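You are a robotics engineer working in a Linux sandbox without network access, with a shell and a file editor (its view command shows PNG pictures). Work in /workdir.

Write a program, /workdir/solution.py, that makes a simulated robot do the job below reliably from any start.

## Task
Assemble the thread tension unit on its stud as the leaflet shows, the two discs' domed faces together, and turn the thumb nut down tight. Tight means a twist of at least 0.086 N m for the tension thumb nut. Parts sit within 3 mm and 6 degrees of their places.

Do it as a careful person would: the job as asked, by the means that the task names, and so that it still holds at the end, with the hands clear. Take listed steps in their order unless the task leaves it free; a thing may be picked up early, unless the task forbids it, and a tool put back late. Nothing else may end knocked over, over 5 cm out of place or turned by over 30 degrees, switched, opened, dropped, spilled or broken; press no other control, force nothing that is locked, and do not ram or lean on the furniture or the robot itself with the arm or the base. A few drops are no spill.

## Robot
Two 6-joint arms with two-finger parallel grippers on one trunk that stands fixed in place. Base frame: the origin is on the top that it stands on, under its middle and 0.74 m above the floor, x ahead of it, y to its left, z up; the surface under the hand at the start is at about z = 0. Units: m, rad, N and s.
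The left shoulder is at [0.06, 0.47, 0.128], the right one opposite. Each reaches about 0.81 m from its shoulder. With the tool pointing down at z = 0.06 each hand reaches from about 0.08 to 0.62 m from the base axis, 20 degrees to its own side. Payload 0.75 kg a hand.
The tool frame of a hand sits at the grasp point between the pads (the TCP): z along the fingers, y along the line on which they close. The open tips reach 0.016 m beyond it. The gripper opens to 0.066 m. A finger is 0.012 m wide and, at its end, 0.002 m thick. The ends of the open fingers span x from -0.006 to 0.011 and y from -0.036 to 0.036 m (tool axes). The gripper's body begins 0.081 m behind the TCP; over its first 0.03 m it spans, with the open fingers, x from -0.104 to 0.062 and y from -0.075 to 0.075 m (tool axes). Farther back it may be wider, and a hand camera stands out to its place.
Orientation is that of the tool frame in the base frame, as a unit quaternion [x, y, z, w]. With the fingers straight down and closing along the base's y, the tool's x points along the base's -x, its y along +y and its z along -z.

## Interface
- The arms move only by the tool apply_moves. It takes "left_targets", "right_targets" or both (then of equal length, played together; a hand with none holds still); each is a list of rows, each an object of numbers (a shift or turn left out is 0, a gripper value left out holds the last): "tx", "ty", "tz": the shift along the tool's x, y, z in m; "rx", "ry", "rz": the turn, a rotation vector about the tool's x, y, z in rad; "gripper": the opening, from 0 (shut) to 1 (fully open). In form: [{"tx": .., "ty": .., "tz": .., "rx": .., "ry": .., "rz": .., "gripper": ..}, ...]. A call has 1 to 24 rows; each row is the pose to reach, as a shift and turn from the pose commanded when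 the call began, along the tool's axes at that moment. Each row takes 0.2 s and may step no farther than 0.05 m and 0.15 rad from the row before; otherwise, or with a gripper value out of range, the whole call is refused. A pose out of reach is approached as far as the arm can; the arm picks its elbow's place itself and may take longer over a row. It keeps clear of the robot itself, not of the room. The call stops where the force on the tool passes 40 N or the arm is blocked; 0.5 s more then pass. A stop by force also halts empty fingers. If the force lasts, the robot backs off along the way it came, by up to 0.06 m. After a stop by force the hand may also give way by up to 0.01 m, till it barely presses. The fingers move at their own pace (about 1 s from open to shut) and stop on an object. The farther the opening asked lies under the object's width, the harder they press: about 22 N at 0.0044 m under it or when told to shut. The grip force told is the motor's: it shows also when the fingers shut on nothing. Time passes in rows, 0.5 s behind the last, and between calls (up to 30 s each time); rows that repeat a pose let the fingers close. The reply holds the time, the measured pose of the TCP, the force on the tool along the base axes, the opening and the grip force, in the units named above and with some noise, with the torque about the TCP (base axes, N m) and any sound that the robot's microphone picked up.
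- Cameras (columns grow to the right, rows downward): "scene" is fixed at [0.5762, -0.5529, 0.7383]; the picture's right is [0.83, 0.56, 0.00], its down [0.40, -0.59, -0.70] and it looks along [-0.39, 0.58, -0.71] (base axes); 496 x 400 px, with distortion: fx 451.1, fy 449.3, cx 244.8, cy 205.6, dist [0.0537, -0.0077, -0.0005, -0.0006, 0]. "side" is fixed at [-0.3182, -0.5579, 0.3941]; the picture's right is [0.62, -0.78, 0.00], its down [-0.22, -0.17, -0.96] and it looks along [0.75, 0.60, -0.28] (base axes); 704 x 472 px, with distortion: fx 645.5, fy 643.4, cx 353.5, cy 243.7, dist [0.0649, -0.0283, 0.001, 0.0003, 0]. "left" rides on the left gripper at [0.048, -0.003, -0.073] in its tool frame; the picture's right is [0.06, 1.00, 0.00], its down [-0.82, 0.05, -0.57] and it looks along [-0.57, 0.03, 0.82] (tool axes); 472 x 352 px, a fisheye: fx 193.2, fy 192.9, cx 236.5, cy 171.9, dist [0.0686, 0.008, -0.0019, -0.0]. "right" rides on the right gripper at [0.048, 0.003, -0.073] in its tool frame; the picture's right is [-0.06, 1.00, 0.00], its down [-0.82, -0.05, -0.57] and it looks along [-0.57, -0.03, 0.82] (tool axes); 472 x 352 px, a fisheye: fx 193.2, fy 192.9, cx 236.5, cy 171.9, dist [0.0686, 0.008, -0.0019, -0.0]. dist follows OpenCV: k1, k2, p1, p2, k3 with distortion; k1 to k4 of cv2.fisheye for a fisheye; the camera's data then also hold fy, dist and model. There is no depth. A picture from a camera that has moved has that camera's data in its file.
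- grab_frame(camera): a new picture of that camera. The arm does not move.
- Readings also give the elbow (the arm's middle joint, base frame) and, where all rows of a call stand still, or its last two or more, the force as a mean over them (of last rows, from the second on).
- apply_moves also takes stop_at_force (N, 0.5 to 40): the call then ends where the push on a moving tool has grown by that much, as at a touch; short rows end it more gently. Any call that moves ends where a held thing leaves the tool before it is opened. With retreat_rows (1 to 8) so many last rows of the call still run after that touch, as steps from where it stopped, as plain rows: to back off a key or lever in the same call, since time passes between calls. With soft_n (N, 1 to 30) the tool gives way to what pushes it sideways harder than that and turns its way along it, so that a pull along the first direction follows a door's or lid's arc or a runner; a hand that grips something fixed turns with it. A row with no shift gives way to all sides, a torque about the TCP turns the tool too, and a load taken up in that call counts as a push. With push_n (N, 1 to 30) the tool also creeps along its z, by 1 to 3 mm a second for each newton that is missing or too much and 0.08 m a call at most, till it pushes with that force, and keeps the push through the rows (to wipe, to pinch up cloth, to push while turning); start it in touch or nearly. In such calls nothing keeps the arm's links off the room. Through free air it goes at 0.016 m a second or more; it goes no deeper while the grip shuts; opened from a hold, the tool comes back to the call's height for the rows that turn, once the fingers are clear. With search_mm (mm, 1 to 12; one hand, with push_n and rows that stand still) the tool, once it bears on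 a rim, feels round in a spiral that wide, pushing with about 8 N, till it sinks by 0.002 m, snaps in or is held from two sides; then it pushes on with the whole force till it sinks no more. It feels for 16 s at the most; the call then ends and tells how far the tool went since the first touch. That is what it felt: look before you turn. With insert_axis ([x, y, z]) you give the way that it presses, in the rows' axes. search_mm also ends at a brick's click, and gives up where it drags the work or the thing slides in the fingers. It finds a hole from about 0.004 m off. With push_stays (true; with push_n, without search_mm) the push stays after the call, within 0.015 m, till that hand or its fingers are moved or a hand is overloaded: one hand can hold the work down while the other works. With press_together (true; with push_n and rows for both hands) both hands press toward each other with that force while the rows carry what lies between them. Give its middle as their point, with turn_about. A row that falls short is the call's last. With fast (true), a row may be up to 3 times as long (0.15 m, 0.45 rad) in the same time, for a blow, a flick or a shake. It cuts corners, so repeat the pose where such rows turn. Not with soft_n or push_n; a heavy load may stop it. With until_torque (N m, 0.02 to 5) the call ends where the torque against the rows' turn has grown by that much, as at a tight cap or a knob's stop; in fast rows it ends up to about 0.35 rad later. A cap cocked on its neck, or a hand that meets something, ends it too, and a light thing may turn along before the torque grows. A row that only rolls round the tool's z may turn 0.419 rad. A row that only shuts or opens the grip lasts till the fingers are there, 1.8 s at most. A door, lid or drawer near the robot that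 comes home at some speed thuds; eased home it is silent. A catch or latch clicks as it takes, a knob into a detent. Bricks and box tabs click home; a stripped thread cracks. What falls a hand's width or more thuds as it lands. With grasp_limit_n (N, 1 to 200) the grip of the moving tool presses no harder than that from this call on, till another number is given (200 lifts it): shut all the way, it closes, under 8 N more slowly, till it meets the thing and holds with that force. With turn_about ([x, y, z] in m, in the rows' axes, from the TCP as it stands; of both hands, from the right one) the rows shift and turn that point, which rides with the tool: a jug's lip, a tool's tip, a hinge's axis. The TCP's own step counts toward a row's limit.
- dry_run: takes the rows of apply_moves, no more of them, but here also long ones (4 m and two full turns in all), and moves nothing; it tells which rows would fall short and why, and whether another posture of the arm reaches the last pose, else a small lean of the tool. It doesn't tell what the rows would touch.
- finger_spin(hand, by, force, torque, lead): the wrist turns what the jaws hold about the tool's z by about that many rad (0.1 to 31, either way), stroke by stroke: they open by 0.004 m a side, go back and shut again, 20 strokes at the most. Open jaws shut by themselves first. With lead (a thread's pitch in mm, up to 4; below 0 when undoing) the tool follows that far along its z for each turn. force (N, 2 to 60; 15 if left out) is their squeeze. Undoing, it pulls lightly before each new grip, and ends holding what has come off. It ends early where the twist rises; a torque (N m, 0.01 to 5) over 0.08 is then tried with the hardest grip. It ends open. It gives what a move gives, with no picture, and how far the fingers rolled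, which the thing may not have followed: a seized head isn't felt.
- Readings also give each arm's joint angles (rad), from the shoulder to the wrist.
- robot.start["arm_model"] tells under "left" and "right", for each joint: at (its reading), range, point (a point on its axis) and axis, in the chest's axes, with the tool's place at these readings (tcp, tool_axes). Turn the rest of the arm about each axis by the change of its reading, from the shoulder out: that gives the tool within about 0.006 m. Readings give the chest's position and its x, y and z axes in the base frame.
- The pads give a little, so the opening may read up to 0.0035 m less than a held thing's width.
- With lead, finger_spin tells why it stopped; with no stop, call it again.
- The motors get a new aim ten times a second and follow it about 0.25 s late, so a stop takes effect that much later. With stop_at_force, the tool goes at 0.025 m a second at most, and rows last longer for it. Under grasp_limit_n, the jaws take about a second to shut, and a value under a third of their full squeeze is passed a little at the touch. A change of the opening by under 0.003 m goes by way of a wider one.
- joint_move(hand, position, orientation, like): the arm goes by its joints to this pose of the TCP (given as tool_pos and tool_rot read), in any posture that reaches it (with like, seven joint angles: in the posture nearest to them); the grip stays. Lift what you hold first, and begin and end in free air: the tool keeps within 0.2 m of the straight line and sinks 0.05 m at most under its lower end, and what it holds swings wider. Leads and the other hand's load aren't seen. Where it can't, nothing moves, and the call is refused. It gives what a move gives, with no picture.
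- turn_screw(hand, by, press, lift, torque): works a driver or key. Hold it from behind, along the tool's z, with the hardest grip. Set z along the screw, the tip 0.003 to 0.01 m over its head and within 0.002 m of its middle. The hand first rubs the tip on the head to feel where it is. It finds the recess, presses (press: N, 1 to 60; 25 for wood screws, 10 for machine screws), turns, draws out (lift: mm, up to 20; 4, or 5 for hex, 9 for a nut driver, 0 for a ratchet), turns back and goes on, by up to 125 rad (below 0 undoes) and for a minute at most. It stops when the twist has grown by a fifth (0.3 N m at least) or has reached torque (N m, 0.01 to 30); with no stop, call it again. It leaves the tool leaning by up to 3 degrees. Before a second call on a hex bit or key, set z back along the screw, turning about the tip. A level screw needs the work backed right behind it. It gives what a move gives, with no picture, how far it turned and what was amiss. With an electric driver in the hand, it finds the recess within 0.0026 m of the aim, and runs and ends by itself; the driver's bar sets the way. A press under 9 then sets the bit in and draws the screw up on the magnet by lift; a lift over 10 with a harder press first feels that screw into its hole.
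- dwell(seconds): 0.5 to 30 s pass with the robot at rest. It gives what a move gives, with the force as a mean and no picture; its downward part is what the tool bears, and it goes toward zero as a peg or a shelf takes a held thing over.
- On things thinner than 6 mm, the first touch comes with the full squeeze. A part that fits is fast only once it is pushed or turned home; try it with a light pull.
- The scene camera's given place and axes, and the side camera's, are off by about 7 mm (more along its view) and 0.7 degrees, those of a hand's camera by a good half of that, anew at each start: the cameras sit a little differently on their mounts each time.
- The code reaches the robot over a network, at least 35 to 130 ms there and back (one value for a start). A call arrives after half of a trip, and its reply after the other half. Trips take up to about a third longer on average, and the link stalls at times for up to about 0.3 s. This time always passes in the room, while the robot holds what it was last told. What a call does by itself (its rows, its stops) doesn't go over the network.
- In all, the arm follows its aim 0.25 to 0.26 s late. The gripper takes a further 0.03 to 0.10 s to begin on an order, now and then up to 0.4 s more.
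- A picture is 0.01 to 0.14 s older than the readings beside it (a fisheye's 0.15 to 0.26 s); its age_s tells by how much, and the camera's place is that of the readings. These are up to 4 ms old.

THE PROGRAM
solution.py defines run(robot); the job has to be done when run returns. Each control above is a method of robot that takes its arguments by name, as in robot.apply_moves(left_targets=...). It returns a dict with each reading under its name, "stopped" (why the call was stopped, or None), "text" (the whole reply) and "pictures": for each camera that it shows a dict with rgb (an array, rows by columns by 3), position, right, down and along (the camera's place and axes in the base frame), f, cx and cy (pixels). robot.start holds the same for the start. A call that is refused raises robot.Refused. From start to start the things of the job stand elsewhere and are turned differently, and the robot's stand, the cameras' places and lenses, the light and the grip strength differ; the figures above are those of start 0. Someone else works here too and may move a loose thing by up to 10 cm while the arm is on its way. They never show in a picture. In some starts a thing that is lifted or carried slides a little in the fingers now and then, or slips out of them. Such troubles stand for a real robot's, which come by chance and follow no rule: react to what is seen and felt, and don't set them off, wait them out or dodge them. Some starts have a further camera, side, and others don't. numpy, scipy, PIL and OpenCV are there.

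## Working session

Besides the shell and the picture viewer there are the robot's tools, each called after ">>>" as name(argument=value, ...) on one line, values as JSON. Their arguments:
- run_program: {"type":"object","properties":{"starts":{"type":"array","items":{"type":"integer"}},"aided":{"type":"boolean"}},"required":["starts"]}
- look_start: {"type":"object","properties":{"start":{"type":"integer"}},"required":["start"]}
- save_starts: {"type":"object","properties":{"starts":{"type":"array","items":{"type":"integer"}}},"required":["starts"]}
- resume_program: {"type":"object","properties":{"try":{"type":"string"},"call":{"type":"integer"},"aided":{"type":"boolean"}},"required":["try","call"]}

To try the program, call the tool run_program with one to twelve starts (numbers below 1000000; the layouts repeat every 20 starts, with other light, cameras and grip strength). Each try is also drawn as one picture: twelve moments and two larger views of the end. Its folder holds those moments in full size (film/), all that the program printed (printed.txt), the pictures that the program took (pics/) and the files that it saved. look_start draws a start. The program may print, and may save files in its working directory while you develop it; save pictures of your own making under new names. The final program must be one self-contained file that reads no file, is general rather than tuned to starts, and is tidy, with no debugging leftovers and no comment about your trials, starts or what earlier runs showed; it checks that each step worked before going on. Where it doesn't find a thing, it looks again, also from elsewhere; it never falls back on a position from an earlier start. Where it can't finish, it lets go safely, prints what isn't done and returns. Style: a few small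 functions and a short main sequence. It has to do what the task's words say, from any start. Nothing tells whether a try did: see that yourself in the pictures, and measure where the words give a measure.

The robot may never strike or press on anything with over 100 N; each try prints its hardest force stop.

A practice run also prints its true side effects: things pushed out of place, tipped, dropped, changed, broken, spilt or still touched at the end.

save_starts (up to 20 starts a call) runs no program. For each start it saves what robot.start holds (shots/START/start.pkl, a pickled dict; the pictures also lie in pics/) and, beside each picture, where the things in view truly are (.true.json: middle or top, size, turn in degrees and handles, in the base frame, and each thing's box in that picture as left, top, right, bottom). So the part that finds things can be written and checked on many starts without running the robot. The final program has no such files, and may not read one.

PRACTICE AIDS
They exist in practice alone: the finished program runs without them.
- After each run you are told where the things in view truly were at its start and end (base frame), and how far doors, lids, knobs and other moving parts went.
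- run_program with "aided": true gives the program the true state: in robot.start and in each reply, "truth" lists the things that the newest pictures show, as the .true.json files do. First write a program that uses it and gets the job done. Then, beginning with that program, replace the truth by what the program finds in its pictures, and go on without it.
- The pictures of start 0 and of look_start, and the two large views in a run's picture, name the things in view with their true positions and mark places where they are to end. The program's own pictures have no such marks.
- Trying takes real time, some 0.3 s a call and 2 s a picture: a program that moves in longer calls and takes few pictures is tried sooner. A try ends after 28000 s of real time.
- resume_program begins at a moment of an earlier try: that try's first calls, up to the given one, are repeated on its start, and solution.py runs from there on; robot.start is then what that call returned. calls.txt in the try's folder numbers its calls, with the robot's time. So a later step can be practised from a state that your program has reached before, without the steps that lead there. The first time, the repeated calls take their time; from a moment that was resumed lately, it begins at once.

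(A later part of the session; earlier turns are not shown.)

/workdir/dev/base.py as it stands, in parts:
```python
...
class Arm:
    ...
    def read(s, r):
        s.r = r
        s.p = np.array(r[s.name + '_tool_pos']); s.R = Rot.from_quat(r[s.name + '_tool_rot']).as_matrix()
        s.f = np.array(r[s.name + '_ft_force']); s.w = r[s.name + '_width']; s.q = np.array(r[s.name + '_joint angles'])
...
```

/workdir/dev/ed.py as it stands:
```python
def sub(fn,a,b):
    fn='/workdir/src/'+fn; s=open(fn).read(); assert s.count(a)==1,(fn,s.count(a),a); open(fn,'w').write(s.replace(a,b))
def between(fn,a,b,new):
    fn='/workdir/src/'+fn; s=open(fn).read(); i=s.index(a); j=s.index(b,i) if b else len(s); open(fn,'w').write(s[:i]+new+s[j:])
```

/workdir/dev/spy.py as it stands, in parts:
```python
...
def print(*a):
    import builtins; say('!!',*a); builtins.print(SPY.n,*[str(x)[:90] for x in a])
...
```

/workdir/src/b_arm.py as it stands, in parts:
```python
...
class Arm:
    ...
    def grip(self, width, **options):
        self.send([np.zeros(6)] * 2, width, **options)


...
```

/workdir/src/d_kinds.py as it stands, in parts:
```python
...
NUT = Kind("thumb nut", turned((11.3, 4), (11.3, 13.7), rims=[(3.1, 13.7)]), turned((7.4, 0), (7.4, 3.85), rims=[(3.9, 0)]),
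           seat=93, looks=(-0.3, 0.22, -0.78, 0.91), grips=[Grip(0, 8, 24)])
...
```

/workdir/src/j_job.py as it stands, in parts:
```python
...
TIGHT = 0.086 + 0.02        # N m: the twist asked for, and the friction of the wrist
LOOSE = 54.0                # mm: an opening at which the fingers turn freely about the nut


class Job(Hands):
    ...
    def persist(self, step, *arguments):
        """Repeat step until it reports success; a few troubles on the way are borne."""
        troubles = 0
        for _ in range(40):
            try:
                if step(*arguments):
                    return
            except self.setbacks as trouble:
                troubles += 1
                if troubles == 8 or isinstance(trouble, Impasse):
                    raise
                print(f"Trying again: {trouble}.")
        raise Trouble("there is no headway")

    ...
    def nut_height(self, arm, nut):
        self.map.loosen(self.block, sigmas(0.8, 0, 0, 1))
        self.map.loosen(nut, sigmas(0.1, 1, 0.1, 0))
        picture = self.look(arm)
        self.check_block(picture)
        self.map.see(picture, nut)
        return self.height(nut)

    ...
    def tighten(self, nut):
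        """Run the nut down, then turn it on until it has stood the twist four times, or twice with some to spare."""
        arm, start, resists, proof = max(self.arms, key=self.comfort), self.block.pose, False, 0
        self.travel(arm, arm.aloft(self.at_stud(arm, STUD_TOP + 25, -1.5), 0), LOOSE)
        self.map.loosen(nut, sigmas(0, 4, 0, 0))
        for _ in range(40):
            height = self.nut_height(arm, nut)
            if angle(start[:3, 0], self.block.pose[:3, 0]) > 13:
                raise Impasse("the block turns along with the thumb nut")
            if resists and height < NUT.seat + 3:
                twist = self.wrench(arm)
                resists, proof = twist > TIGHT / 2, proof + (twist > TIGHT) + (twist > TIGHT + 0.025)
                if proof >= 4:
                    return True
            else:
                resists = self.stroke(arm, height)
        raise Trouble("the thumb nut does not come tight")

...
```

>>> run_program(starts=[400,401,403,405,406,410,411,415,417,418])

```text
start 400: the program ran to its end; ended at 1538 s after 729 calls; force stops 0; side effects: none; picture: runs/032_start400/film.png
truly, at the start (base frame, m): tension stud block middle [0.342, -0.021, 0.064], turned 45.0 degrees; spring barrel middle [0.359, 0.31, 0.021], turned -114.0 degrees; check spring middle [0.274, 0.205, 0.025], turned 0.0 degrees; thread guard middle [0.288, 0.117, 0.019], turned 15.0 degrees; tension disc middle [0.355, 0.14, 0.023], turned -90.0 degrees; tension disc middle [0.355, 0.22, 0.023], turned -90.0 degrees; release washer middle [0.265, -0.145, 0.023], turned -90.0 degrees; beehive spring middle [0.376, -0.243, 0.019], turned -127.0 degrees; stop washer middle [0.265, -0.3, 0.023], turned -90.0 degrees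; numbered dial middle [0.355, -0.16, 0.018], turned -90.0 degrees; tension thumb nut middle [0.315, -0.209, 0.019], turned 16.0 degrees; tension unit board middle [0.35, -0.01, 0.014], turned -90.0 degrees; tension unit leaflet middle [0.615, 0.02, 0.133], turned -92.0 degrees; blue shorts middle [0.296, -0.545, 0.031]; grey mending basket middle [0.31, -0.544, 0.03], turned -90.0 degrees
truly, at the end (base frame, m): tension stud block middle [0.342, -0.022, 0.064], turned 44.0 degrees; spring barrel middle [0.342, -0.022, 0.052], turned 151.0 degrees; check spring middle [0.348, -0.016, 0.057], turned 45.0 degrees; thread guard middle [0.347, -0.017, 0.067], turned 44.0 degrees; tension disc middle [0.342, -0.021, 0.065], turned -176.0 degrees; tension disc middle [0.342, -0.021, 0.069], turned -175.0 degrees; release washer middle [0.342, -0.021, 0.073], turned -102.0 degrees; beehive spring middle [0.343, -0.021, 0.082], turned -113.0 degrees; stop washer middle [0.342, -0.022, 0.091], turned -87.0 degrees; numbered dial middle [0.342, -0.022, 0.099], turned -84.0 degrees; tension thumb nut middle [0.342, -0.022, 0.112], turned 51.0 degrees; red t-shirt middle [0.315, 0.525, 0.036]; blue shorts middle [0.296, -0.545, 0.031]; cream mending basket middle [0.31, 0.524, 0.03], turned -90.0 degrees; grey mending basket middle [0.31, -0.544, 0.03], turned -90.0 degrees; folded blue shorts middle [0.07, -0.722, 0.023], turned -90.0 degrees
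The tension unit is assembled and the thumb nut is tight.

start 401: the program ran to its end; ended at 1737 s after 795 calls; force stops 0; side effects: none; picture: runs/032_start401/film.png
truly, at the start (base frame, m): tension stud block middle [0.317, 0.028, 0.064], turned 122.0 degrees; spring barrel middle [0.306, 0.267, 0.021], turned 131.0 degrees; check spring middle [0.274, 0.205, 0.025], turned 0.0 degrees; thread guard middle [0.18, 0.018, 0.014], turned 6.0 degrees; tension disc middle [0.355, 0.14, 0.023], turned -90.0 degrees; tension disc middle [0.355, 0.22, 0.023], turned -90.0 degrees; release washer middle [0.265, -0.145, 0.023], turned -90.0 degrees; beehive spring middle [0.441, -0.148, 0.019], turned 45.0 degrees; stop washer middle [0.265, -0.3, 0.023], turned -90.0 degrees; numbered dial middle [0.355, -0.16, 0.018], turned -90.0 degrees; tension thumb nut middle [0.204, -0.146, 0.019], turned 28.0 degrees; tension unit board middle [0.35, -0.01, 0.014], turned -90.0 degrees; tension unit leaflet middle [0.605, -0.01, 0.133], turned -90.0 degrees; blue shorts middle [0.296, -0.545, 0.031]; grey mending basket middle [0.31, -0.544, 0.03], turned -90.0 degrees
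truly, at the end (base frame, m): tension stud block middle [0.315, 0.029, 0.064], turned 121.0 degrees; spring barrel middle [0.315, 0.029, 0.052], turned 111.0 degrees; check spring middle [0.31, 0.037, 0.057], turned 120.0 degrees; thread guard middle [0.311, 0.035, 0.067], turned 121.0 degrees; tension disc middle [0.314, 0.029, 0.065], turned -109.0 degrees; tension disc middle [0.314, 0.029, 0.069], turned -109.0 degrees; release washer middle [0.315, 0.029, 0.073], turned -29.0 degrees; beehive spring middle [0.315, 0.029, 0.082], turned -74.0 degrees; stop washer middle [0.315, 0.029, 0.091], turned 170.0 degrees; numbered dial middle [0.315, 0.029, 0.099], turned 169.0 degrees; tension thumb nut middle [0.315, 0.029, 0.112], turned -17.0 degrees; red t-shirt middle [0.315, 0.526, 0.036]; blue shorts middle [0.296, -0.545, 0.031]; cream mending basket middle [0.31, 0.524, 0.03], turned -90.0 degrees; grey mending basket middle [0.31, -0.544, 0.03], turned -90.0 degrees; folded red t-shirt middle [0.065, 0.7, 0.031], turned -89.0 degrees
Trying again: the right arm was stopped: stopped in row 21 (right hand): the held thing left the tool; the commanded pose is now the measured one.
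Trying again: the beehive spring has slipped out of the fingers.
The tension unit is assembled and the thumb nut is tight.

start 403: the program ran to its end; ended at 1727 s after 830 calls; force stops 0; side effects: none; picture: runs/032_start403/film.png
truly, at the start (base frame, m): tension stud block middle [0.403, 0.053, 0.064], turned 178.0 degrees; spring barrel middle [0.211, 0.031, 0.021], turned -117.0 degrees; check spring middle [0.274, 0.205, 0.025], turned 0.0 degrees; thread guard middle [0.184, 0.213, 0.013], turned -115.0 degrees; tension disc middle [0.355, 0.14, 0.023], turned -90.0 degrees; tension disc middle [0.355, 0.22, 0.023], turned -90.0 degrees; release washer middle [0.265, -0.145, 0.023], turned -90.0 degrees; beehive spring middle [0.205, -0.065, 0.019], turned -75.0 degrees; stop washer middle [0.265, -0.3, 0.023], turned -90.0 degrees; numbered dial middle [0.355, -0.16, 0.018], turned -90.0 degrees; tension thumb nut middle [0.3, -0.092, 0.019], turned 6.0 degrees; tension unit board middle [0.35, -0.01, 0.014], turned -90.0 degrees; tension unit leaflet middle [0.605, -0.01, 0.133], turned -90.0 degrees; red t-shirt middle [0.315, 0.525, 0.036]; blue shorts middle [0.296, -0.545, 0.031]; grey mending basket middle [0.31, -0.544, 0.03], turned -90.0 degrees
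truly, at the end (base frame, m): tension stud block middle [0.402, 0.054, 0.064], turned 178.0 degrees; spring barrel middle [0.402, 0.054, 0.052], turned -49.0 degrees; check spring middle [0.393, 0.055, 0.057], turned 178.0 degrees; thread guard middle [0.394, 0.054, 0.067], turned 176.0 degrees; tension disc middle [0.402, 0.054, 0.065], turned -93.0 degrees; tension disc middle [0.402, 0.054, 0.069], turned -53.0 degrees; release washer middle [0.402, 0.054, 0.073], turned -130.0 degrees; beehive spring middle [0.402, 0.055, 0.082], turned -16.0 degrees; stop washer middle [0.402, 0.054, 0.091], turned 91.0 degrees; numbered dial middle [0.402, 0.054, 0.099], turned -103.0 degrees; tension thumb nut middle [0.402, 0.054, 0.112], turned 7.0 degrees; red t-shirt middle [0.315, 0.525, 0.036]; blue shorts middle [0.296, -0.545, 0.031]; cream mending basket middle [0.31, 0.524, 0.03], turned -90.0 degrees; grey mending basket middle [0.31, -0.544, 0.03], turned -90.0 degrees; folded red t-shirt middle [0.065, 0.7, 0.031], turned -89.0 degrees
The tension unit is assembled and the thumb nut is tight.

start 405: the program ran to its end; ended at 1644 s after 798 calls; force stops 0; side effects: none; picture: runs/032_start405/film.png
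truly, at the start (base frame, m): tension stud block middle [0.449, 0.012, 0.064], turned -94.0 degrees; spring barrel middle [0.213, 0.188, 0.021], turned -152.0 degrees; check spring middle [0.274, 0.205, 0.025], turned 0.0 degrees; thread guard middle [0.2, 0.322, 0.019], turned -61.0 degrees; tension disc middle [0.355, 0.14, 0.023], turned -90.0 degrees; tension disc middle [0.355, 0.22, 0.023], turned -90.0 degrees; release washer middle [0.265, -0.145, 0.023], turned -90.0 degrees; beehive spring middle [0.165, 0.063, 0.007], turned 130.0 degrees; stop washer middle [0.265, -0.3, 0.023], turned -90.0 degrees; numbered dial middle [0.355, -0.16, 0.018], turned -90.0 degrees; tension thumb nut middle [0.436, -0.142, 0.019], turned -86.0 degrees; tension unit board middle [0.35, -0.01, 0.014], turned -90.0 degrees; tension unit leaflet middle [0.609, 0.077, 0.133], turned -90.0 degrees; blue shorts middle [0.296, -0.545, 0.031]; grey mending basket middle [0.31, -0.544, 0.03], turned -90.0 degrees
truly, at the end (base frame, m): tension stud block middle [0.421, 0.044, 0.064], turned -95.0 degrees; spring barrel middle [0.421, 0.044, 0.052], turned 173.0 degrees; check spring middle [0.42, 0.035, 0.057], turned -95.0 degrees; thread guard middle [0.42, 0.037, 0.067], turned -96.0 degrees; tension disc middle [0.421, 0.044, 0.065], turned -136.0 degrees; tension disc middle [0.421, 0.044, 0.069], turned -154.0 degrees; release washer middle [0.421, 0.044, 0.073], turned -84.0 degrees; beehive spring middle [0.421, 0.044, 0.082], turned 138.0 degrees; stop washer middle [0.421, 0.044, 0.091], turned 140.0 degrees; numbered dial middle [0.421, 0.044, 0.099], turned -67.0 degrees; tension thumb nut middle [0.421, 0.044, 0.112], turned -104.0 degrees; red t-shirt middle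 [0.315, 0.525, 0.036]; blue shorts middle [0.296, -0.545, 0.031]; cream mending basket middle [0.31, 0.524, 0.03], turned -90.0 degrees; grey mending basket middle [0.31, -0.544, 0.03], turned -90.0 degrees; folded red t-shirt middle [0.065, 0.7, 0.031], turned -89.0 degrees
The tension unit is assembled and the thumb nut is tight.

start 406: the program ran to its end; ended at 1667 s after 801 calls; force stops 0; side effects: none; picture: runs/032_start406/film.png
truly, at the start (base frame, m): tension stud block middle [0.424, -0.005, 0.064], turned -92.0 degrees; spring barrel middle [0.169, -0.157, 0.01], turned -160.0 degrees; check spring middle [0.274, 0.205, 0.025], turned 0.0 degrees; thread guard middle [0.154, 0.086, 0.007], turned 32.0 degrees; tension disc middle [0.355, 0.14, 0.023], turned -90.0 degrees; tension disc middle [0.355, 0.22, 0.023], turned -90.0 degrees; release washer middle [0.265, -0.145, 0.023], turned -90.0 degrees; beehive spring middle [0.266, 0.072, 0.019], turned -137.0 degrees; stop washer middle [0.265, -0.3, 0.023], turned -90.0 degrees; numbered dial middle [0.355, -0.16, 0.018], turned -90.0 degrees; tension thumb nut middle [0.248, -0.058, 0.019], turned -171.0 degrees; tension unit board middle [0.35, -0.01, 0.014], turned -90.0 degrees; tension unit leaflet middle [0.617, 0.013, 0.133], turned -88.0 degrees; blue shorts middle [0.296, -0.545, 0.031]; grey mending basket middle [0.31, -0.544, 0.03], turned -90.0 degrees
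truly, at the end (base frame, m): tension stud block middle [0.403, 0.033, 0.064], turned -94.0 degrees; spring barrel middle [0.403, 0.033, 0.052], turned -16.0 degrees; check spring middle [0.403, 0.024, 0.057], turned -92.0 degrees; thread guard middle [0.402, 0.026, 0.067], turned -92.0 degrees; tension disc middle [0.403, 0.033, 0.065], turned -125.0 degrees; tension disc middle [0.403, 0.033, 0.069], turned -134.0 degrees; release washer middle [0.403, 0.033, 0.073], turned -64.0 degrees; beehive spring middle [0.403, 0.033, 0.082], turned -175.0 degrees; stop washer middle [0.403, 0.033, 0.091], turned 29.0 degrees; numbered dial middle [0.403, 0.033, 0.099], turned -176.0 degrees; tension thumb nut middle [0.403, 0.033, 0.112], turned -29.0 degrees; red t-shirt middle [0.315, 0.526, 0.036]; blue shorts middle [0.296, -0.545, 0.031]; cream mending basket middle [0.31, 0.524, 0.03], turned -90.0 degrees; grey mending basket middle [0.31, -0.544, 0.03], turned -90.0 degrees; folded red t-shirt middle [0.065, 0.7, 0.031], turned -89.0 degrees
Trying again: the thumb nut is not between the fingers.
The tension unit is assembled and the thumb nut is tight.

start 410: the program ran to its end; ended at 1497 s after 720 calls; force stops 0; side effects: none; picture: runs/032_start410/film.png
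truly, at the start (base frame, m): tension stud block middle [0.24, 0.044, 0.064], turned -131.0 degrees; spring barrel middle [0.368, -0.066, 0.021], turned -89.0 degrees; check spring middle [0.274, 0.205, 0.025], turned 0.0 degrees; thread guard middle [0.339, 0.285, 0.019], turned -140.0 degrees; tension disc middle [0.355, 0.14, 0.023], turned -90.0 degrees; tension disc middle [0.355, 0.22, 0.023], turned -90.0 degrees; release washer middle [0.265, -0.145, 0.023], turned -90.0 degrees; beehive spring middle [0.197, -0.231, 0.019], turned -134.0 degrees; stop washer middle [0.265, -0.3, 0.023], turned -90.0 degrees; numbered dial middle [0.355, -0.16, 0.018], turned -90.0 degrees; tension thumb nut middle [0.185, -0.166, 0.009], turned 81.0 degrees; tension unit board middle [0.35, -0.01, 0.014], turned -90.0 degrees; tension unit leaflet middle [0.605, -0.01, 0.133], turned -90.0 degrees; blue shorts middle [0.296, -0.545, 0.031]; grey mending basket middle [0.31, -0.544, 0.03], turned -90.0 degrees
truly, at the end (base frame, m): tension stud block middle [0.239, 0.045, 0.064], turned -132.0 degrees; spring barrel middle [0.239, 0.045, 0.052], turned -100.0 degrees; check spring middle [0.233, 0.038, 0.057], turned -132.0 degrees; thread guard middle [0.234, 0.04, 0.067], turned -133.0 degrees; tension disc middle [0.24, 0.046, 0.065], turned -172.0 degrees; tension disc middle [0.24, 0.046, 0.069], turned -172.0 degrees; release washer middle [0.24, 0.045, 0.073], turned -101.0 degrees; beehive spring middle [0.24, 0.046, 0.082], turned -144.0 degrees; stop washer middle [0.239, 0.045, 0.091], turned -81.0 degrees; numbered dial middle [0.239, 0.045, 0.099], turned -71.0 degrees; tension thumb nut middle [0.239, 0.045, 0.112], turned -82.0 degrees; red t-shirt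 middle [0.315, 0.526, 0.036]; blue shorts middle [0.296, -0.545, 0.031]; cream mending basket middle [0.31, 0.524, 0.03], turned -90.0 degrees; grey mending basket middle [0.31, -0.544, 0.03], turned -90.0 degrees; folded red t-shirt middle [0.065, 0.7, 0.031], turned -89.0 degrees
The tension unit is assembled and the thumb nut is tight.

start 411: the program ran to its end; ended at 1634 s after 741 calls; force stops 0; side effects: none; picture: runs/032_start411/film.png
truly, at the start (base frame, m): tension stud block middle [0.208, -0.216, 0.064], turned 8.0 degrees; spring barrel middle [0.381, 0.307, 0.021], turned -112.0 degrees; check spring middle [0.274, 0.205, 0.025], turned 0.0 degrees; thread guard middle [0.112, 0.052, 0.007], turned -34.0 degrees; tension disc middle [0.355, 0.14, 0.023], turned -90.0 degrees; tension disc middle [0.355, 0.22, 0.023], turned -90.0 degrees; release washer middle [0.265, -0.145, 0.023], turned -90.0 degrees; beehive spring middle [0.416, -0.237, 0.019], turned -60.0 degrees; stop washer middle [0.265, -0.3, 0.023], turned -90.0 degrees; numbered dial middle [0.355, -0.16, 0.018], turned -90.0 degrees; tension thumb nut middle [0.327, 0.072, 0.019], turned 163.0 degrees; tension unit board middle [0.35, -0.01, 0.014], turned -90.0 degrees; tension unit leaflet middle [0.611, 0.013, 0.133], turned -89.0 degrees; blue shorts middle [0.296, -0.545, 0.031]; grey mending basket middle [0.31, -0.544, 0.03], turned -90.0 degrees
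truly, at the end (base frame, m): tension stud block middle [0.208, -0.214, 0.064], turned 7.0 degrees; spring barrel middle [0.208, -0.214, 0.052], turned 125.0 degrees; check spring middle [0.217, -0.213, 0.057], turned 7.0 degrees; thread guard middle [0.215, -0.213, 0.067], turned 6.0 degrees; tension disc middle [0.207, -0.214, 0.065], turned 115.0 degrees; tension disc middle [0.207, -0.214, 0.069], turned -155.0 degrees; release washer middle [0.207, -0.214, 0.073], turned -142.0 degrees; beehive spring middle [0.207, -0.214, 0.082], turned -84.0 degrees; stop washer middle [0.208, -0.214, 0.091], turned -133.0 degrees; numbered dial middle [0.207, -0.214, 0.099], turned -123.0 degrees; tension thumb nut middle [0.208, -0.214, 0.112], turned 76.0 degrees; red t-shirt middle [0.315, 0.525, 0.036]; blue shorts middle [0.296, -0.545, 0.031]; cream mending basket middle [0.31, 0.524, 0.03], turned -90.0 degrees; grey mending basket middle [0.31, -0.544, 0.03], turned -90.0 degrees; folded red t-shirt middle [0.065, 0.7, 0.031], turned -89.0 degrees
The tension unit is assembled and the thumb nut is tight.

start 415: the program ran to its end; ended at 1568 s after 751 calls; force stops 0; side effects: none; picture: runs/032_start415/film.png
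truly, at the start (base frame, m): tension stud block middle [0.408, -0.01, 0.064], turned -109.0 degrees; spring barrel middle [0.283, 0.162, 0.021], turned -151.0 degrees; check spring middle [0.274, 0.205, 0.025], turned 0.0 degrees; thread guard middle [0.115, 0.012, 0.007], turned 178.0 degrees; tension disc middle [0.355, 0.14, 0.023], turned -90.0 degrees; tension disc middle [0.355, 0.22, 0.023], turned -90.0 degrees; release washer middle [0.265, -0.145, 0.023], turned -90.0 degrees; beehive spring middle [0.172, -0.267, 0.007], turned -175.0 degrees; stop washer middle [0.265, -0.3, 0.023], turned -90.0 degrees; numbered dial middle [0.355, -0.16, 0.018], turned -90.0 degrees; tension thumb nut middle [0.147, -0.212, 0.007], turned 112.0 degrees; tension unit board middle [0.35, -0.01, 0.014], turned -90.0 degrees; tension unit leaflet middle [0.62, 0.028, 0.133], turned -91.0 degrees
truly, at the end (base frame, m): tension stud block middle [0.389, 0.023, 0.064], turned -112.0 degrees; spring barrel middle [0.389, 0.024, 0.052], turned 156.0 degrees; check spring middle [0.385, 0.015, 0.057], turned -114.0 degrees; thread guard middle [0.387, 0.017, 0.067], turned -113.0 degrees; tension disc middle [0.389, 0.024, 0.065], turned -143.0 degrees; tension disc middle [0.39, 0.023, 0.069], turned -151.0 degrees; release washer middle [0.389, 0.024, 0.073], turned -81.0 degrees; beehive spring middle [0.389, 0.024, 0.082], turned -171.0 degrees; stop washer middle [0.39, 0.024, 0.091], turned -74.0 degrees; numbered dial middle [0.39, 0.024, 0.099], turned -74.0 degrees; tension thumb nut middle [0.389, 0.023, 0.112], turned 125.0 degrees; red t-shirt middle [0.315, 0.525, 0.036]; blue shorts middle [0.296, -0.545, 0.031]; cream mending basket middle [0.31, 0.524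, 0.03], turned -90.0 degrees; grey mending basket middle [0.31, -0.544, 0.03], turned -90.0 degrees; folded red t-shirt middle [0.065, 0.7, 0.031], turned -89.0 degrees
The tension unit is assembled and the thumb nut is tight.

start 417: the program ran to its end; ended at 2065 s after 880 calls; force stops 0; side effects: none; picture: runs/032_start417/film.png
truly, at the start (base frame, m): tension stud block middle [0.345, -0.033, 0.064], turned -12.0 degrees; spring barrel middle [0.453, 0.235, 0.021], turned -86.0 degrees; check spring middle [0.274, 0.205, 0.025], turned 0.0 degrees; thread guard middle [0.188, 0.271, 0.014], turned -103.0 degrees; tension disc middle [0.355, 0.14, 0.023], turned -90.0 degrees; tension disc middle [0.355, 0.22, 0.023], turned -90.0 degrees; release washer middle [0.265, -0.145, 0.023], turned -90.0 degrees; beehive spring middle [0.222, -0.294, 0.019], turned 57.0 degrees; stop washer middle [0.265, -0.3, 0.023], turned -90.0 degrees; numbered dial middle [0.355, -0.16, 0.018], turned -90.0 degrees; tension thumb nut middle [0.199, -0.096, 0.019], turned -145.0 degrees; tension unit board middle [0.35, -0.01, 0.014], turned -90.0 degrees; tension unit leaflet middle [0.617, -0.001, 0.133], turned -90.0 degrees; red t-shirt middle [0.315, 0.526, 0.036]
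truly, at the end (base frame, m): tension stud block middle [0.346, -0.032, 0.064], turned -13.0 degrees; spring barrel middle [0.346, -0.033, 0.052], turned -70.0 degrees; check spring middle [0.355, -0.035, 0.057], turned -13.0 degrees; thread guard middle [0.353, -0.034, 0.067], turned -13.0 degrees; tension disc middle [0.345, -0.032, 0.065], turned -63.0 degrees; tension disc middle [0.345, -0.032, 0.069], turned -63.0 degrees; release washer middle [0.346, -0.033, 0.073], turned -161.0 degrees; beehive spring middle [0.345, -0.033, 0.082], turned -78.0 degrees; stop washer middle [0.345, -0.032, 0.091], turned -123.0 degrees; numbered dial middle [0.345, -0.033, 0.099], turned -143.0 degrees; tension thumb nut middle [0.346, -0.032, 0.112], turned 108.0 degrees; red t-shirt middle [0.315, 0.526, 0.036]; blue shorts middle [0.296, -0.545, 0.031]; cream mending basket middle [0.31, 0.524, 0.03], turned -90.0 degrees; grey mending basket middle [0.31, -0.544, 0.03], turned -90.0 degrees; folded red t-shirt middle [0.065, 0.7, 0.031], turned -89.0 degrees
Trying again: the right arm was stopped: stopped in row 17 (right hand): the held thing left the tool; the commanded pose is now the measured one.
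Trying again: the beehive spring has slipped out of the fingers.
The tension unit is assembled and the thumb nut is tight.

start 418: the program ran to its end; ended at 3578 s after 1587 calls; force stops 0; side effects: none; picture: runs/032_start418/film.png
truly, at the start (base frame, m): tension stud block middle [0.175, -0.2, 0.061], turned -102.0 degrees; spring barrel middle [0.383, 0.08, 0.021], turned -138.0 degrees; check spring middle [0.274, 0.205, 0.025], turned 0.0 degrees; thread guard middle [0.108, 0.178, 0.007], turned 117.0 degrees; tension disc middle [0.355, 0.14, 0.023], turned -90.0 degrees; tension disc middle [0.355, 0.22, 0.023], turned -90.0 degrees; release washer middle [0.265, -0.145, 0.023], turned -90.0 degrees; beehive spring middle [0.179, 0.06, 0.007], turned 66.0 degrees; stop washer middle [0.265, -0.3, 0.023], turned -90.0 degrees; numbered dial middle [0.355, -0.16, 0.018], turned -90.0 degrees; tension thumb nut middle [0.221, -0.043, 0.019], turned 42.0 degrees; tension unit board middle [0.35, -0.01, 0.014], turned -90.0 degrees; tension unit leaflet middle [0.611, 0.006, 0.133], turned -90.0 degrees; blue shorts middle [0.296, -0.545, 0.031]; grey mending basket middle [0.31, -0.544, 0.03], turned -90.0 degrees
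truly, at the end (base frame, m): tension stud block middle [0.163, -0.203, 0.059], turned -95.0 degrees; spring barrel middle [0.165, -0.203, 0.047], turned 178.0 degrees; check spring middle [0.164, -0.212, 0.052], turned -94.0 degrees; thread guard middle [0.162, -0.211, 0.062], turned -95.0 degrees; tension disc middle [0.163, -0.203, 0.06], turned 52.0 degrees; tension disc middle [0.162, -0.203, 0.064], turned 52.0 degrees; release washer middle [0.161, -0.203, 0.068], turned -65.0 degrees; beehive spring middle [0.16, -0.203, 0.077], turned 145.0 degrees; stop washer middle [0.158, -0.203, 0.086], turned -47.0 degrees; numbered dial middle [0.157, -0.203, 0.093], turned -41.0 degrees; tension thumb nut middle [0.155, -0.203, 0.106], turned 34.0 degrees; red t-shirt middle [0.315, 0.525, 0.036]; blue shorts middle [0.296, -0.545, 0.031]; cream mending basket middle [0.31, 0.524, 0.03], turned -90.0 degrees; grey mending basket middle [0.31, -0.544, 0.03], turned -90.0 degrees; folded red t-shirt middle [0.065, 0.7, 0.031], turned -89.0 degrees
Trying again: the right arm was stopped: stopped in row 8 (right hand): the held thing left the tool; the commanded pose is now the measured one.
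Trying again: the thread guard has slipped out of the fingers.
Trying again: the right arm was stopped: stopped in row 11 (right hand): the held thing left the tool; the commanded pose is now the measured one.
Trying again: the thread guard has slipped out of the fingers.
Trying again: the thumb nut does not come tight.
Trying again: the thumb nut does not come tight.
The tension unit is assembled and the thumb nut is tight.
```

View /workdir/runs/032_start418/film.png

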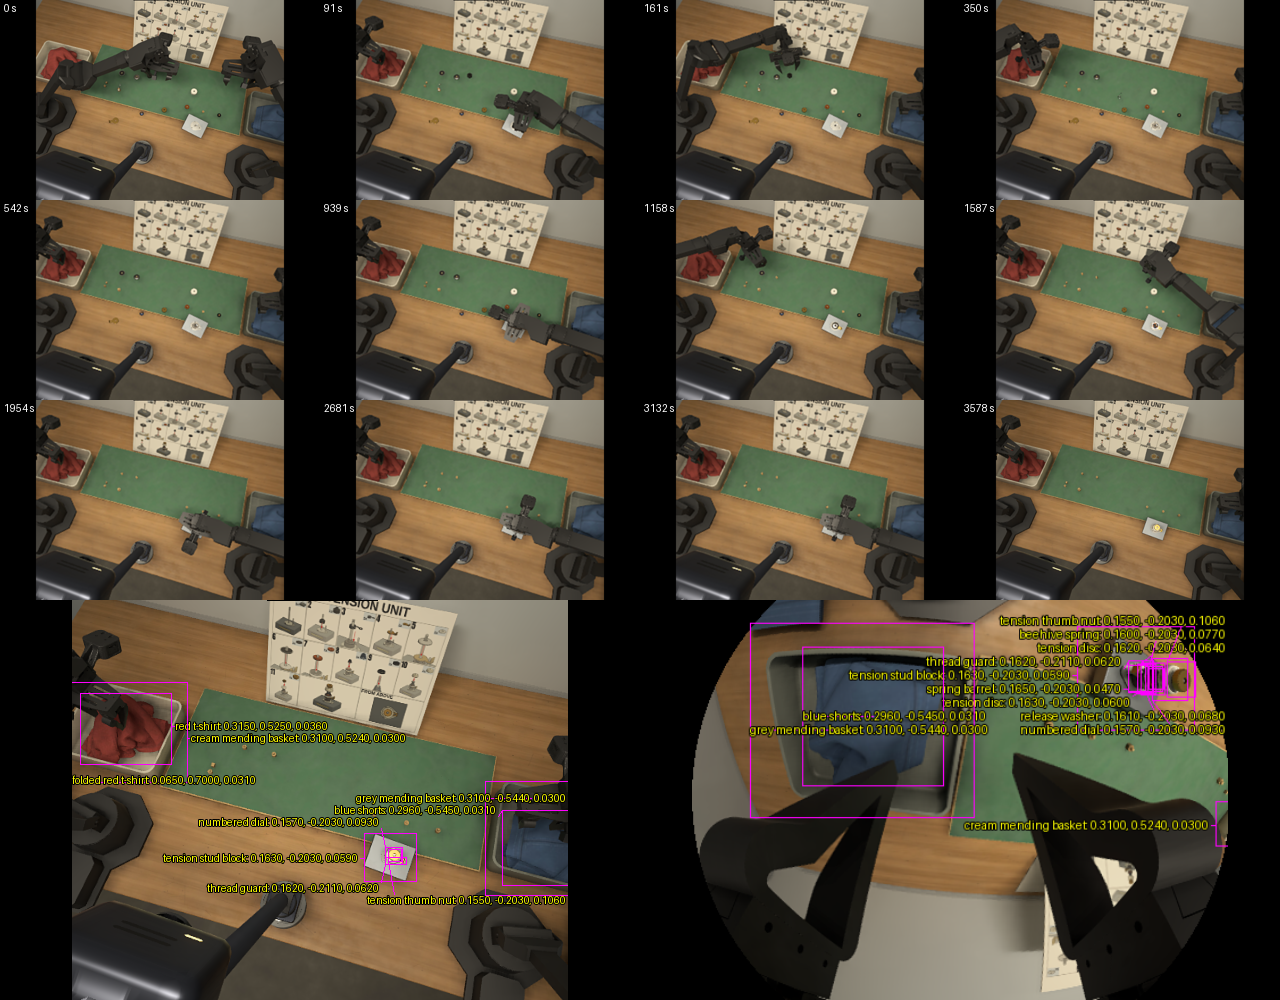

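```bash
cd /workdir; cp solution.py solution_v32.py; ls runs/032_start418; ls runs/032_start418/pics | wc -l; tail -n 40 runs/032_start418/calls.txt | cut -c1-170; cat dev/nut.sh
```

```text
calls.txt
film
film.png
pics
printed.txt
solution.py
628
1548 3521.6 s apply_moves
1549 3523.2 s apply_moves
1550 3524.6 s apply_moves
1551 3524.7 s grab_frame
1552 3526.4 s apply_moves
1553 3527.4 s apply_moves
1554 3529.0 s apply_moves
1555 3530.6 s apply_moves
1556 3532.3 s apply_moves
1557 3533.9 s apply_moves
1558 3535.3 s apply_moves
1559 3535.4 s grab_frame
1560 3537.1 s apply_moves
1561 3538.1 s apply_moves
1562 3539.1 s apply_moves
1563 3540.1 s apply_moves
1564 3541.6 s apply_moves
1565 3543.2 s apply_moves
1566 3544.8 s apply_moves
1567 3546.4 s apply_moves
1568 3547.9 s apply_moves
1569 3548.0 s grab_frame
1570 3549.7 s apply_moves
1571 3550.8 s apply_moves
1572 3552.2 s apply_moves
1573 3553.8 s apply_moves
1574 3555.4 s apply_moves
1575 3557.1 s apply_moves
1576 3558.5 s apply_moves
1577 3558.6 s grab_frame
1578 3560.2 s apply_moves
1579 3561.3 s apply_moves
1580 3562.7 s apply_moves
1581 3564.3 s apply_moves
1582 3566.0 s apply_moves
1583 3567.6 s apply_moves
1584 3569.0 s apply_moves
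1585 3570.5 s apply_moves
1586 3575.9 s apply_moves
1587 3577.5 s apply_moves
#!/bin/bash
sed -n '/== thumb nut/,$p' runs/$1/trace.txt | grep -E "nut z|stop|twist|!!|miss" | sed -E 's/ +#[0-9]+ nut z / /; s/Trel\[[-0-9]+,[-0-9]+,/T/; s/\] t[0-9]+//; s/T\[([-0-9]+,[-0-9]+),[0-9]+\]/B\1/; s/ t[0-9]+$//; s/^ *[0-9]+ +//' | head -${2:-60} | tr '\n' ';'; echo
```

```bash
cd /workdir && cat runs/032_start418/printed.txt; ls runs/032_start418/pics | tail -4; python3 - <<'E'
L=[l.split() for l in open('/workdir/runs/032_start418/calls.txt') if l[0].isdigit()]
g=[(int(l[0]),float(l[1])) for l in L if l[3]=='grab_frame']
print(len(g))
print(' '.join(f'{i+1}:{b[0]}+{c[0]-b[0]}/{c[1]-b[1]:.0f}' for i,(b,c) in enumerate(zip(g,g[1:])) if b[1]>1800))
E
cat runs/032_start418/pics/$(ls runs/032_start418/pics | grep json | tail -1) | head -c 900
```

```text
Trying again: the right arm was stopped: stopped in row 8 (right hand): the held thing left the tool; the commanded pose is now the measured one.
Trying again: the thread guard has slipped out of the fingers.
Trying again: the right arm was stopped: stopped in row 11 (right hand): the held thing left the tool; the commanded pose is now the measured one.
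Trying again: the thread guard has slipped out of the fingers.
Trying again: the thumb nut does not come tight.
Trying again: the thumb nut does not come tight.
The tension unit is assembled and the thumb nut is tight.
985_right.json
985_right.png
992_right.json
992_right.png
310
218:830+11/20 219:841+8/16 220:849+9/18 221:858+8/17 222:866+8/17 223:874+8/18 224:882+9/18 225:891+8/17 226:899+7/16 227:906+8/18 228:914+7/18 229:921+7/18 230:928+8/19 231:936+7/18 232:943+10/22 233:953+10/22 234:963+7/20 235:970+7/19 236:977+7/19 237:984+7/19 238:991+7/18 239:998+7/19 240:1005+7/19 241:1012+8/20 242:1020+8/20 243:1028+7/19 244:1035+7/19 245:1042+7/20 246:1049+8/19 247:1057+7/18 248:1064+8/19 249:1072+7/19 250:1079+7/19 251:1086+9/21 252:1095+7/20 253:1102+7/19 254:1109+9/25 255:1118+3/11 256:1121+3/9 257:1124+7/21 258:1131+7/18 259:1138+7/19 260:1145+7/19 261:1152+7/18 262:1159+10/22 263:1169+7/19 264:1176+8/20 265:1184+7/19 266:1191+7/20 267:1198+7/20 268:1205+8/20 269:1213+11/23 270:1224+11/23 271:1235+7/18 272:1242+10/22 273:1252+7/19 274:1259+9/22 275:1268+10/22 276:1278+11/23 277:1289+8/19 278:1297+8/20 279:1305+7/18 280:1312+8/20 281:1320+9/21 282:1329+11/23 283:1340+8/20 284:1348+11/23 285:1359+7/18 286:1366+8/19 287:1374+10/22 288:1384+7/18 289:1391+11/23 290:1402+11/23 291:1413+9/21 292:1422+7/19 293:1429+8/19 294:1437+11/23 295:1448+7/17 296:1455+13/29 297:1468+3/11 298:1471+3/9 299:1474+11/26 300:1485+9/19 301:1494+11/22 302:1505+8/20 303:1513+10/22 304:1523+11/23 305:1534+8/13 306:1542+9/11 307:1551+8/11 308:1559+10/13 309:1569+8/11
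{"position": [0.1896, -0.2076, 0.2085], "right": [-0.2306, -0.9714, -0.0563], "down": [-0.9049, 0.1928, 0.3795], "along": [-0.3579, 0.1384, -0.9235], "f": 193.2, "cx": 236.5, "cy": 171.9, "fy": 192.9, "dist": [0.0686, 0.008, -0.0019, -0.0], "model": "fisheye", "age_s": 0.182}
```

```bash
cd /workdir && ls runs/032_start418/pics | grep png | sort -n | awk '{printf "%s ", $0}' | tr ' ' '\n' | sed -n '205,222p' | tr '\n' ' '; cat > dev/mont.py <<'E'
import sys,glob,cv2,numpy as np,os
run=sys.argv[1]; ids=[int(x) for x in sys.argv[2].split(',')]; x0,y0,w,h=map(int,sys.argv[3].split(',')); s=float(sys.argv[4]); cols=int(sys.argv[5])
F={int(os.path.basename(f).split('_')[0]):f for f in glob.glob(f'/workdir/runs/{run}/pics/*.png')}
ims=[]
for i in ids:
    k=min(F,key=lambda k:abs(k-i)); im=cv2.resize(cv2.imread(F[k])[y0:y0+h,x0:x0+w],None,fx=s,fy=s,interpolation=cv2.INTER_CUBIC)
    cv2.putText(im,str(k),(3,14),0,0.5,(0,255,255),1); ims.append(im)
while len(ims)%cols: ims.append(ims[0]*0)
cv2.imwrite('/workdir/v/m.png',np.vstack([np.hstack(ims[i:i+cols]) for i in range(0,len(ims),cols)]))
E
python3 dev/mont.py 032_start418 830,841,849,858,866,874,882,891,899,906,914,921,928,936,963,1020,1109,1118,1121,1124,1300,1468,1523,1569 176,90,120,130 1.75 6
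```

```text
816_right.png 819_right.png 824_right.png 827_right.png 831_right.png 834_right.png 836_right.png 839_right.png 842_right.png 844_right.png 846_right.png 854_right.png 859_right.png 862_right.png 865_right.png 876_right.png 884_right.png 892_right.png 
```

View /workdir/v/m.png

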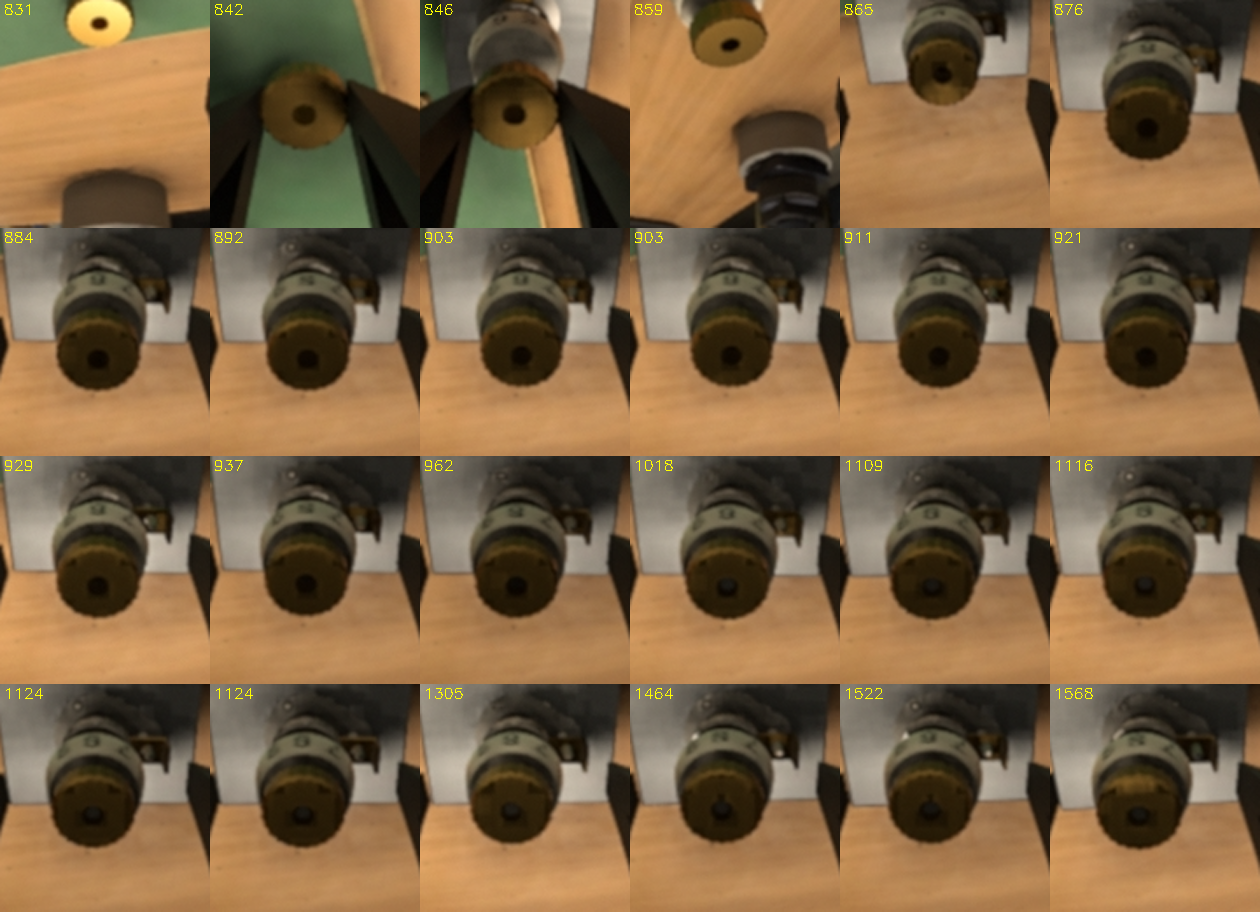

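```bash
cd /workdir && dev/nut.sh 028_start225 60 | cut -c1-1500; python3 - <<'E'
for r in (400,401,403,405,406,410,411,415,417):
    L=[l.split() for l in open(f'/workdir/runs/032_start{r}/calls.txt') if l[0].isdigit()]
    g=[(int(l[0]),float(l[1])) for l in L if l[3]=='grab_frame'][-30:]
    print(r,g[0][0],' '.join(f'{c[0]-b[0]}/{c[1]-b[1]:.0f}' for b,c in zip(g,g[1:])))
E
```

```text
99.2 s68 T99 y-70 B423,49 y-97;99.0 s68 T98 y118 B423,49 y-97;98.6 s61 T98 y-59 B423,49 y-97;98.4 s67 T97 y132 B423,49 y-97;97.9 s66 T97 y-38 B423,49 y-97;97.1 s69 T96 y144 B422,49 y-97;97.0 s67 T96 y-35 B423,49 y-97;96.7 s62 T95 y163 B423,49 y-97;96.4 s66 T95 y-16 B423,49 y-97;96.1 s67 T94 y164 B423,49 y-97;96.0 s61 T94 y-15 B423,49 y-97;95.8 s68 T93 y165 B423,49 y-97;95.1 s69 T93 y-14 B423,49 y-97;stop;95.2 s62 T93 y-68 B423,49 y-97;twist 0.11;95.0 s71 T94 y-84 B422,49 y-98;twist 0.26;94.8 s72 T93 y-100 B421,49 y-99;twist 0.165;!! The tension unit is assembled and the thumb nut is tight.;
400 539 5/5 4/6 5/11 4/10 4/10 2/2 6/5 3/3 2/4 2/2 5/6 4/10 3/9 3/10 12/22 8/18 7/17 9/19 7/16 7/16 7/18 8/18 7/15 7/18 7/17 8/18 11/16 8/10 12/15
401 594 6/6 5/5 7/16 4/10 3/9 2/2 4/3 3/3 3/7 3/8 3/3 5/8 3/9 5/15 11/20 9/18 7/19 7/16 8/17 9/18 8/17 8/16 11/20 11/22 8/17 10/18 8/18 12/14 8/10
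403 628 2/4 3/3 5/7 6/13 4/11 4/10 4/4 3/2 3/4 2/5 3/3 3/3 7/13 3/10 5/15 13/22 12/20 10/18 9/17 8/16 11/19 7/15 8/16 11/19 10/18 9/18 10/18 8/12 9/11
405 571 4/9 3/9 4/14 3/10 2/2 3/2 3/3 2/4 8/8 12/11 9/9 5/9 3/10 4/14 8/17 7/16 11/21 9/18 11/21 9/20 10/20 11/22 11/22 7/17 10/18 11/22 10/17 8/10 12/14
406 572 4/4 3/2 3/3 2/4 2/2 3/3 5/10 3/9 3/9 11/19 14/20 3/9 3/9 13/21 9/20 7/16 12/22 11/20 9/18 7/18 7/16 14/24 11/23 7/16 9/18 9/15 9/11 14/16 13/15
410 537 4/10 3/8 3/9 4/14 3/15 2/2 2/1 3/3 4/12 2/2 8/8 5/11 3/9 5/15 8/17 7/15 7/16 7/15 11/20 7/16 10/20 7/16 7/15 7/15 8/17 11/19 8/20 9/11 9/11
411 555 4/11 5/15 3/9 4/14 4/17 2/2 2/1 3/3 2/5 3/3 7/7 5/12 3/10 3/11 10/21 11/20 7/17 8/19 9/18 11/21 9/20 8/17 8/18 7/15 7/18 7/16 8/16 8/10 8/10
415 540 4/10 3/8 3/9 4/15 3/10 2/2 2/1 3/3 2/5 6/6 3/3 6/10 3/8 6/16 10/22 10/18 11/20 11/19 7/17 12/24 12/22 8/16 9/20 8/18 7/17 7/16 12/17 12/14 13/15
417 685 2/5 4/4 7/9 6/14 4/10 4/9 2/2 2/1 3/4 2/5 8/8 2/2 5/12 3/9 3/10 7/19 11/20 7/19 11/22 10/20 7/16 8/18 10/22 11/21 11/21 12/22 7/15 8/19 8/10
```

```bash
cd /workdir && python3 - <<'E'
exec(open('/workdir/dev/ed.py').read())
sub('j_job.py','''        for _ in range(40):
            height = self.nut_height(arm, nut)
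''','''        for count in range(40):
            height, overdue = self.nut_height(arm, nut), count > STROKES
''')
sub('j_job.py','''            if resists and height < NUT.seat + 3:
''','''            # A light grip may slip on the nut without a sign, so an overdue nut is tried with the hard grip.
            if (resists or overdue and count % 3 == 0) and height < NUT.seat + (4.5 if overdue else 3):
''')
sub('j_job.py','''turn freely about the nut
''','''turn freely about the nut
STROKES = 15                # half turns that should run the nut down
''')
E
grep -l "slipped out" runs/0[12]*/trace.txt 2>/dev/null | grep -v -E "runs/02[679]" | while read f; do echo "$f: $(grep -o "the [a-z ]* has slipped out" $f | tr '\n' ';') $(grep -c DROPPED $f)"; done; for r in 401 417 418 406; do python3 - <<E
L=[l.split() for l in open('/workdir/runs/032_start$r/calls.txt') if l[0].isdigit()]
print($r,[l[0] for l in L if l[3]=='joint_move'])
E
done; head -3 runs/032_start401/calls.txt
```

```text
runs/022_start11/trace.txt: the spring barrel has slipped out;the beehive spring has slipped out; 0
runs/023_start10/trace.txt: the beehive spring has slipped out; 0
runs/025_start13/trace.txt: the thumb nut has slipped out; 0
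runs/025_start4/trace.txt: the beehive spring has slipped out; 0
401 ['1', '3', '153', '155', '331', '372', '422', '562', '762']
417 ['1', '3', '126', '141', '169', '171', '372', '376', '405', '484', '551', '689', '723', '726', '839', '859']
418 ['1', '3', '84', '86', '88', '90', '252', '254', '261', '265', '324', '328', '501', '503', '505', '507', '509', '512', '515', '517', '527', '1539']
406 ['1', '3', '58', '77', '199', '201', '257', '283', '370', '413', '503', '546', '548', '550', '613', '617', '619', '635', '638', '664', '685', '708', '711', '714', '724', '753', '767', '769', '782']
1 1.7 s joint_move
2 5.9 s apply_moves
3 6.7 s joint_move
```

```bash
cd /workdir && for r in 022_start11 023_start10 025_start4; do echo $r; sed -n '/== beehive/,/slipped out/p' runs/$r/trace.txt | cut -c1-150 | tail -8; done; echo; for r in runs/028*; do sed -n '/== beehive/,/== stop/p' $r/trace.txt | grep -E "pick|bring|fit " | head -3 | cut -c1-130; done; python3 - <<'E'
import glob,os
for r in (401,417):
    print(r, sorted(int(os.path.basename(f).split('_')[0]) for f in glob.glob(f'/workdir/runs/032_start{r}/pics/*.png') if 385<int(os.path.basename(f).split('_')[0])<500))
E
```

```text
022_start11
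 731   #211 exam [282,390] | stop / -6 0.38; beehi -13 0.22;
 743   #214 exam [268,-150] | stop / -0 0.40; stop  -5 0.35;
 755   #217 exam [58,-6] | stop  -3 0.36; stop / -3 0.42;
 767   #220 exam [276,198] beehive spring [275,197,21] t0 T[414,-170,19] y-65 t0 | beehi 10 0.51; stop  -3 0.38;
 769   pick left x0 lean 0 turn -45 tool t0 > #223 w15.8
 776    STOP stopped in row 6 (left hand): the held thing left the tool; the commanded pose is now the measured one
 776 !! Trying again: the left arm was stopped: stopped in row 6 (left hand): the held thing left the tool; the commanded pose is now the measured one
 777 !! Trying again: the beehive spring has slipped out of the fingers.
023_start10
 390 == beehive spring cpu 149 real 899
 400   #113 exam [190,-230] beehive spring [193,-229,19] t0 T[197,-231,19] y-134 t0 | beehi 21 0.64; stop  11 0.52;
 402   pick right x0 lean 0 turn 60 tool t0 > #116 w19.5
 410    #117 bring  [3.5,-0.1,16.0] sw-1 s73 w19.4 at t1 T[201,-231,45] y-132 t0
 411    STOP stopped in row 11 (right hand): the held thing left the tool; the commanded pose is now the measured one
 411 !! Trying again: the right arm was stopped: stopped in row 11 (right hand): the held thing left the tool; the commanded pose is now the measured 
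 413 !! Trying again: the beehive spring has slipped out of the fingers.
025_start4
 400 == beehive spring cpu 131 real 1116
 411   #110 exam [420,-294] beehive spring [423,-293,20] t0 T[420,-297,19] y102 t0 | beehi 26 0.70; stop  22 0.64;
 413   pick right x0 lean 10 turn 30 tool t10 > #113 w18.9
 421    #114 bring  [5.2,0.2,15.2] sw-11 s78 w18.9 at t1 T[420,-297,42] y102 t0
 422    STOP stopped in row 20 (right hand): the held thing left the tool; the commanded pose is now the measured one
 422 !! Trying again: the right arm was stopped: stopped in row 20 (right hand): the held thing left the tool; the commanded pose is now the measured 
 424 !! Trying again: the beehive spring has slipped out of the fingers.

 402   pick left x0 lean 180 turn 75 tool t0 > #117 w19.2
 410    #118 bring  [2.5,0.2,9.1] sw-179 s61 w19.2 at t180 T[165,63,30] y130 t180
 416   pick right x0 lean 15 turn 165 tool t91 > #122 w19.4
 482   pick left x0 lean 0 turn -60 tool t0 > #126 w19.6
 494    #127 bring  [4.2,0.1,16.7] sw-1 s64 w19.6 at t1 T[265,72,42] y-138 t1
 496    #128 fit    [4.1,0.2,16.7] sw-1 s69 rel[0.8,-0.8,135.8] t2 Trel[-1,-1,136] t2
 438   pick right x0 lean 0 turn 60 tool t0 > #132 w19.5
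 447    #133 bring  [4.8,-0.0,15.8] sw-3 s74 w19.5 at t4 T[197,-229,45] y-134 t1
 449    #134 fit    [4.8,-0.0,15.7] sw-4 s72 rel[0.1,-1.1,140.2] t0 Trel[0,-1,139] t4
 488   pick right x0 lean 0 turn 30 tool t0 > #138 w19.6
 500    #139 bring  [3.2,0.2,16.9] sw-0 s71 w19.6 at t1 T[415,-237,42] y-60 t1
 502    #140 fit    [3.2,0.3,16.8] sw-0 s78 rel[-0.9,0.9,140.4] t0 Trel[-2,1,141] t1
 441   pick right x0 lean 10 turn 60 tool t10
 492   pick right x0 lean 10 turn 90 tool t10
 500    #137 bring  [3.0,0.2,15.7] sw8 s81 w19.3 at t2 T[173,-265,32] y-175 t1
 523   pick right x0 lean 0 turn 45 tool t0 > #150 w19.4
 531    #151 bring  [3.0,0.0,15.2] sw-0 s74 w19.4 at t1 T[223,-293,45] y58 t1
 533    #152 fit    [3.0,0.0,15.1] sw-1 s77 rel[-0.1,-0.6,144.6] t1 Trel[0,-1,144] t1
401 [390, 395, 398, 402, 406, 408, 412, 415, 417, 423, 431, 436, 441, 445, 448, 452, 455, 458, 464, 467, 469, 474, 476, 478, 480, 482, 484, 486, 490, 492, 494, 496, 498]
417 [386, 392, 395, 405, 407, 414, 417, 419, 427, 431, 435, 443, 452, 459, 462, 468, 472, 477, 479, 482, 485, 488, 490, 498]
```

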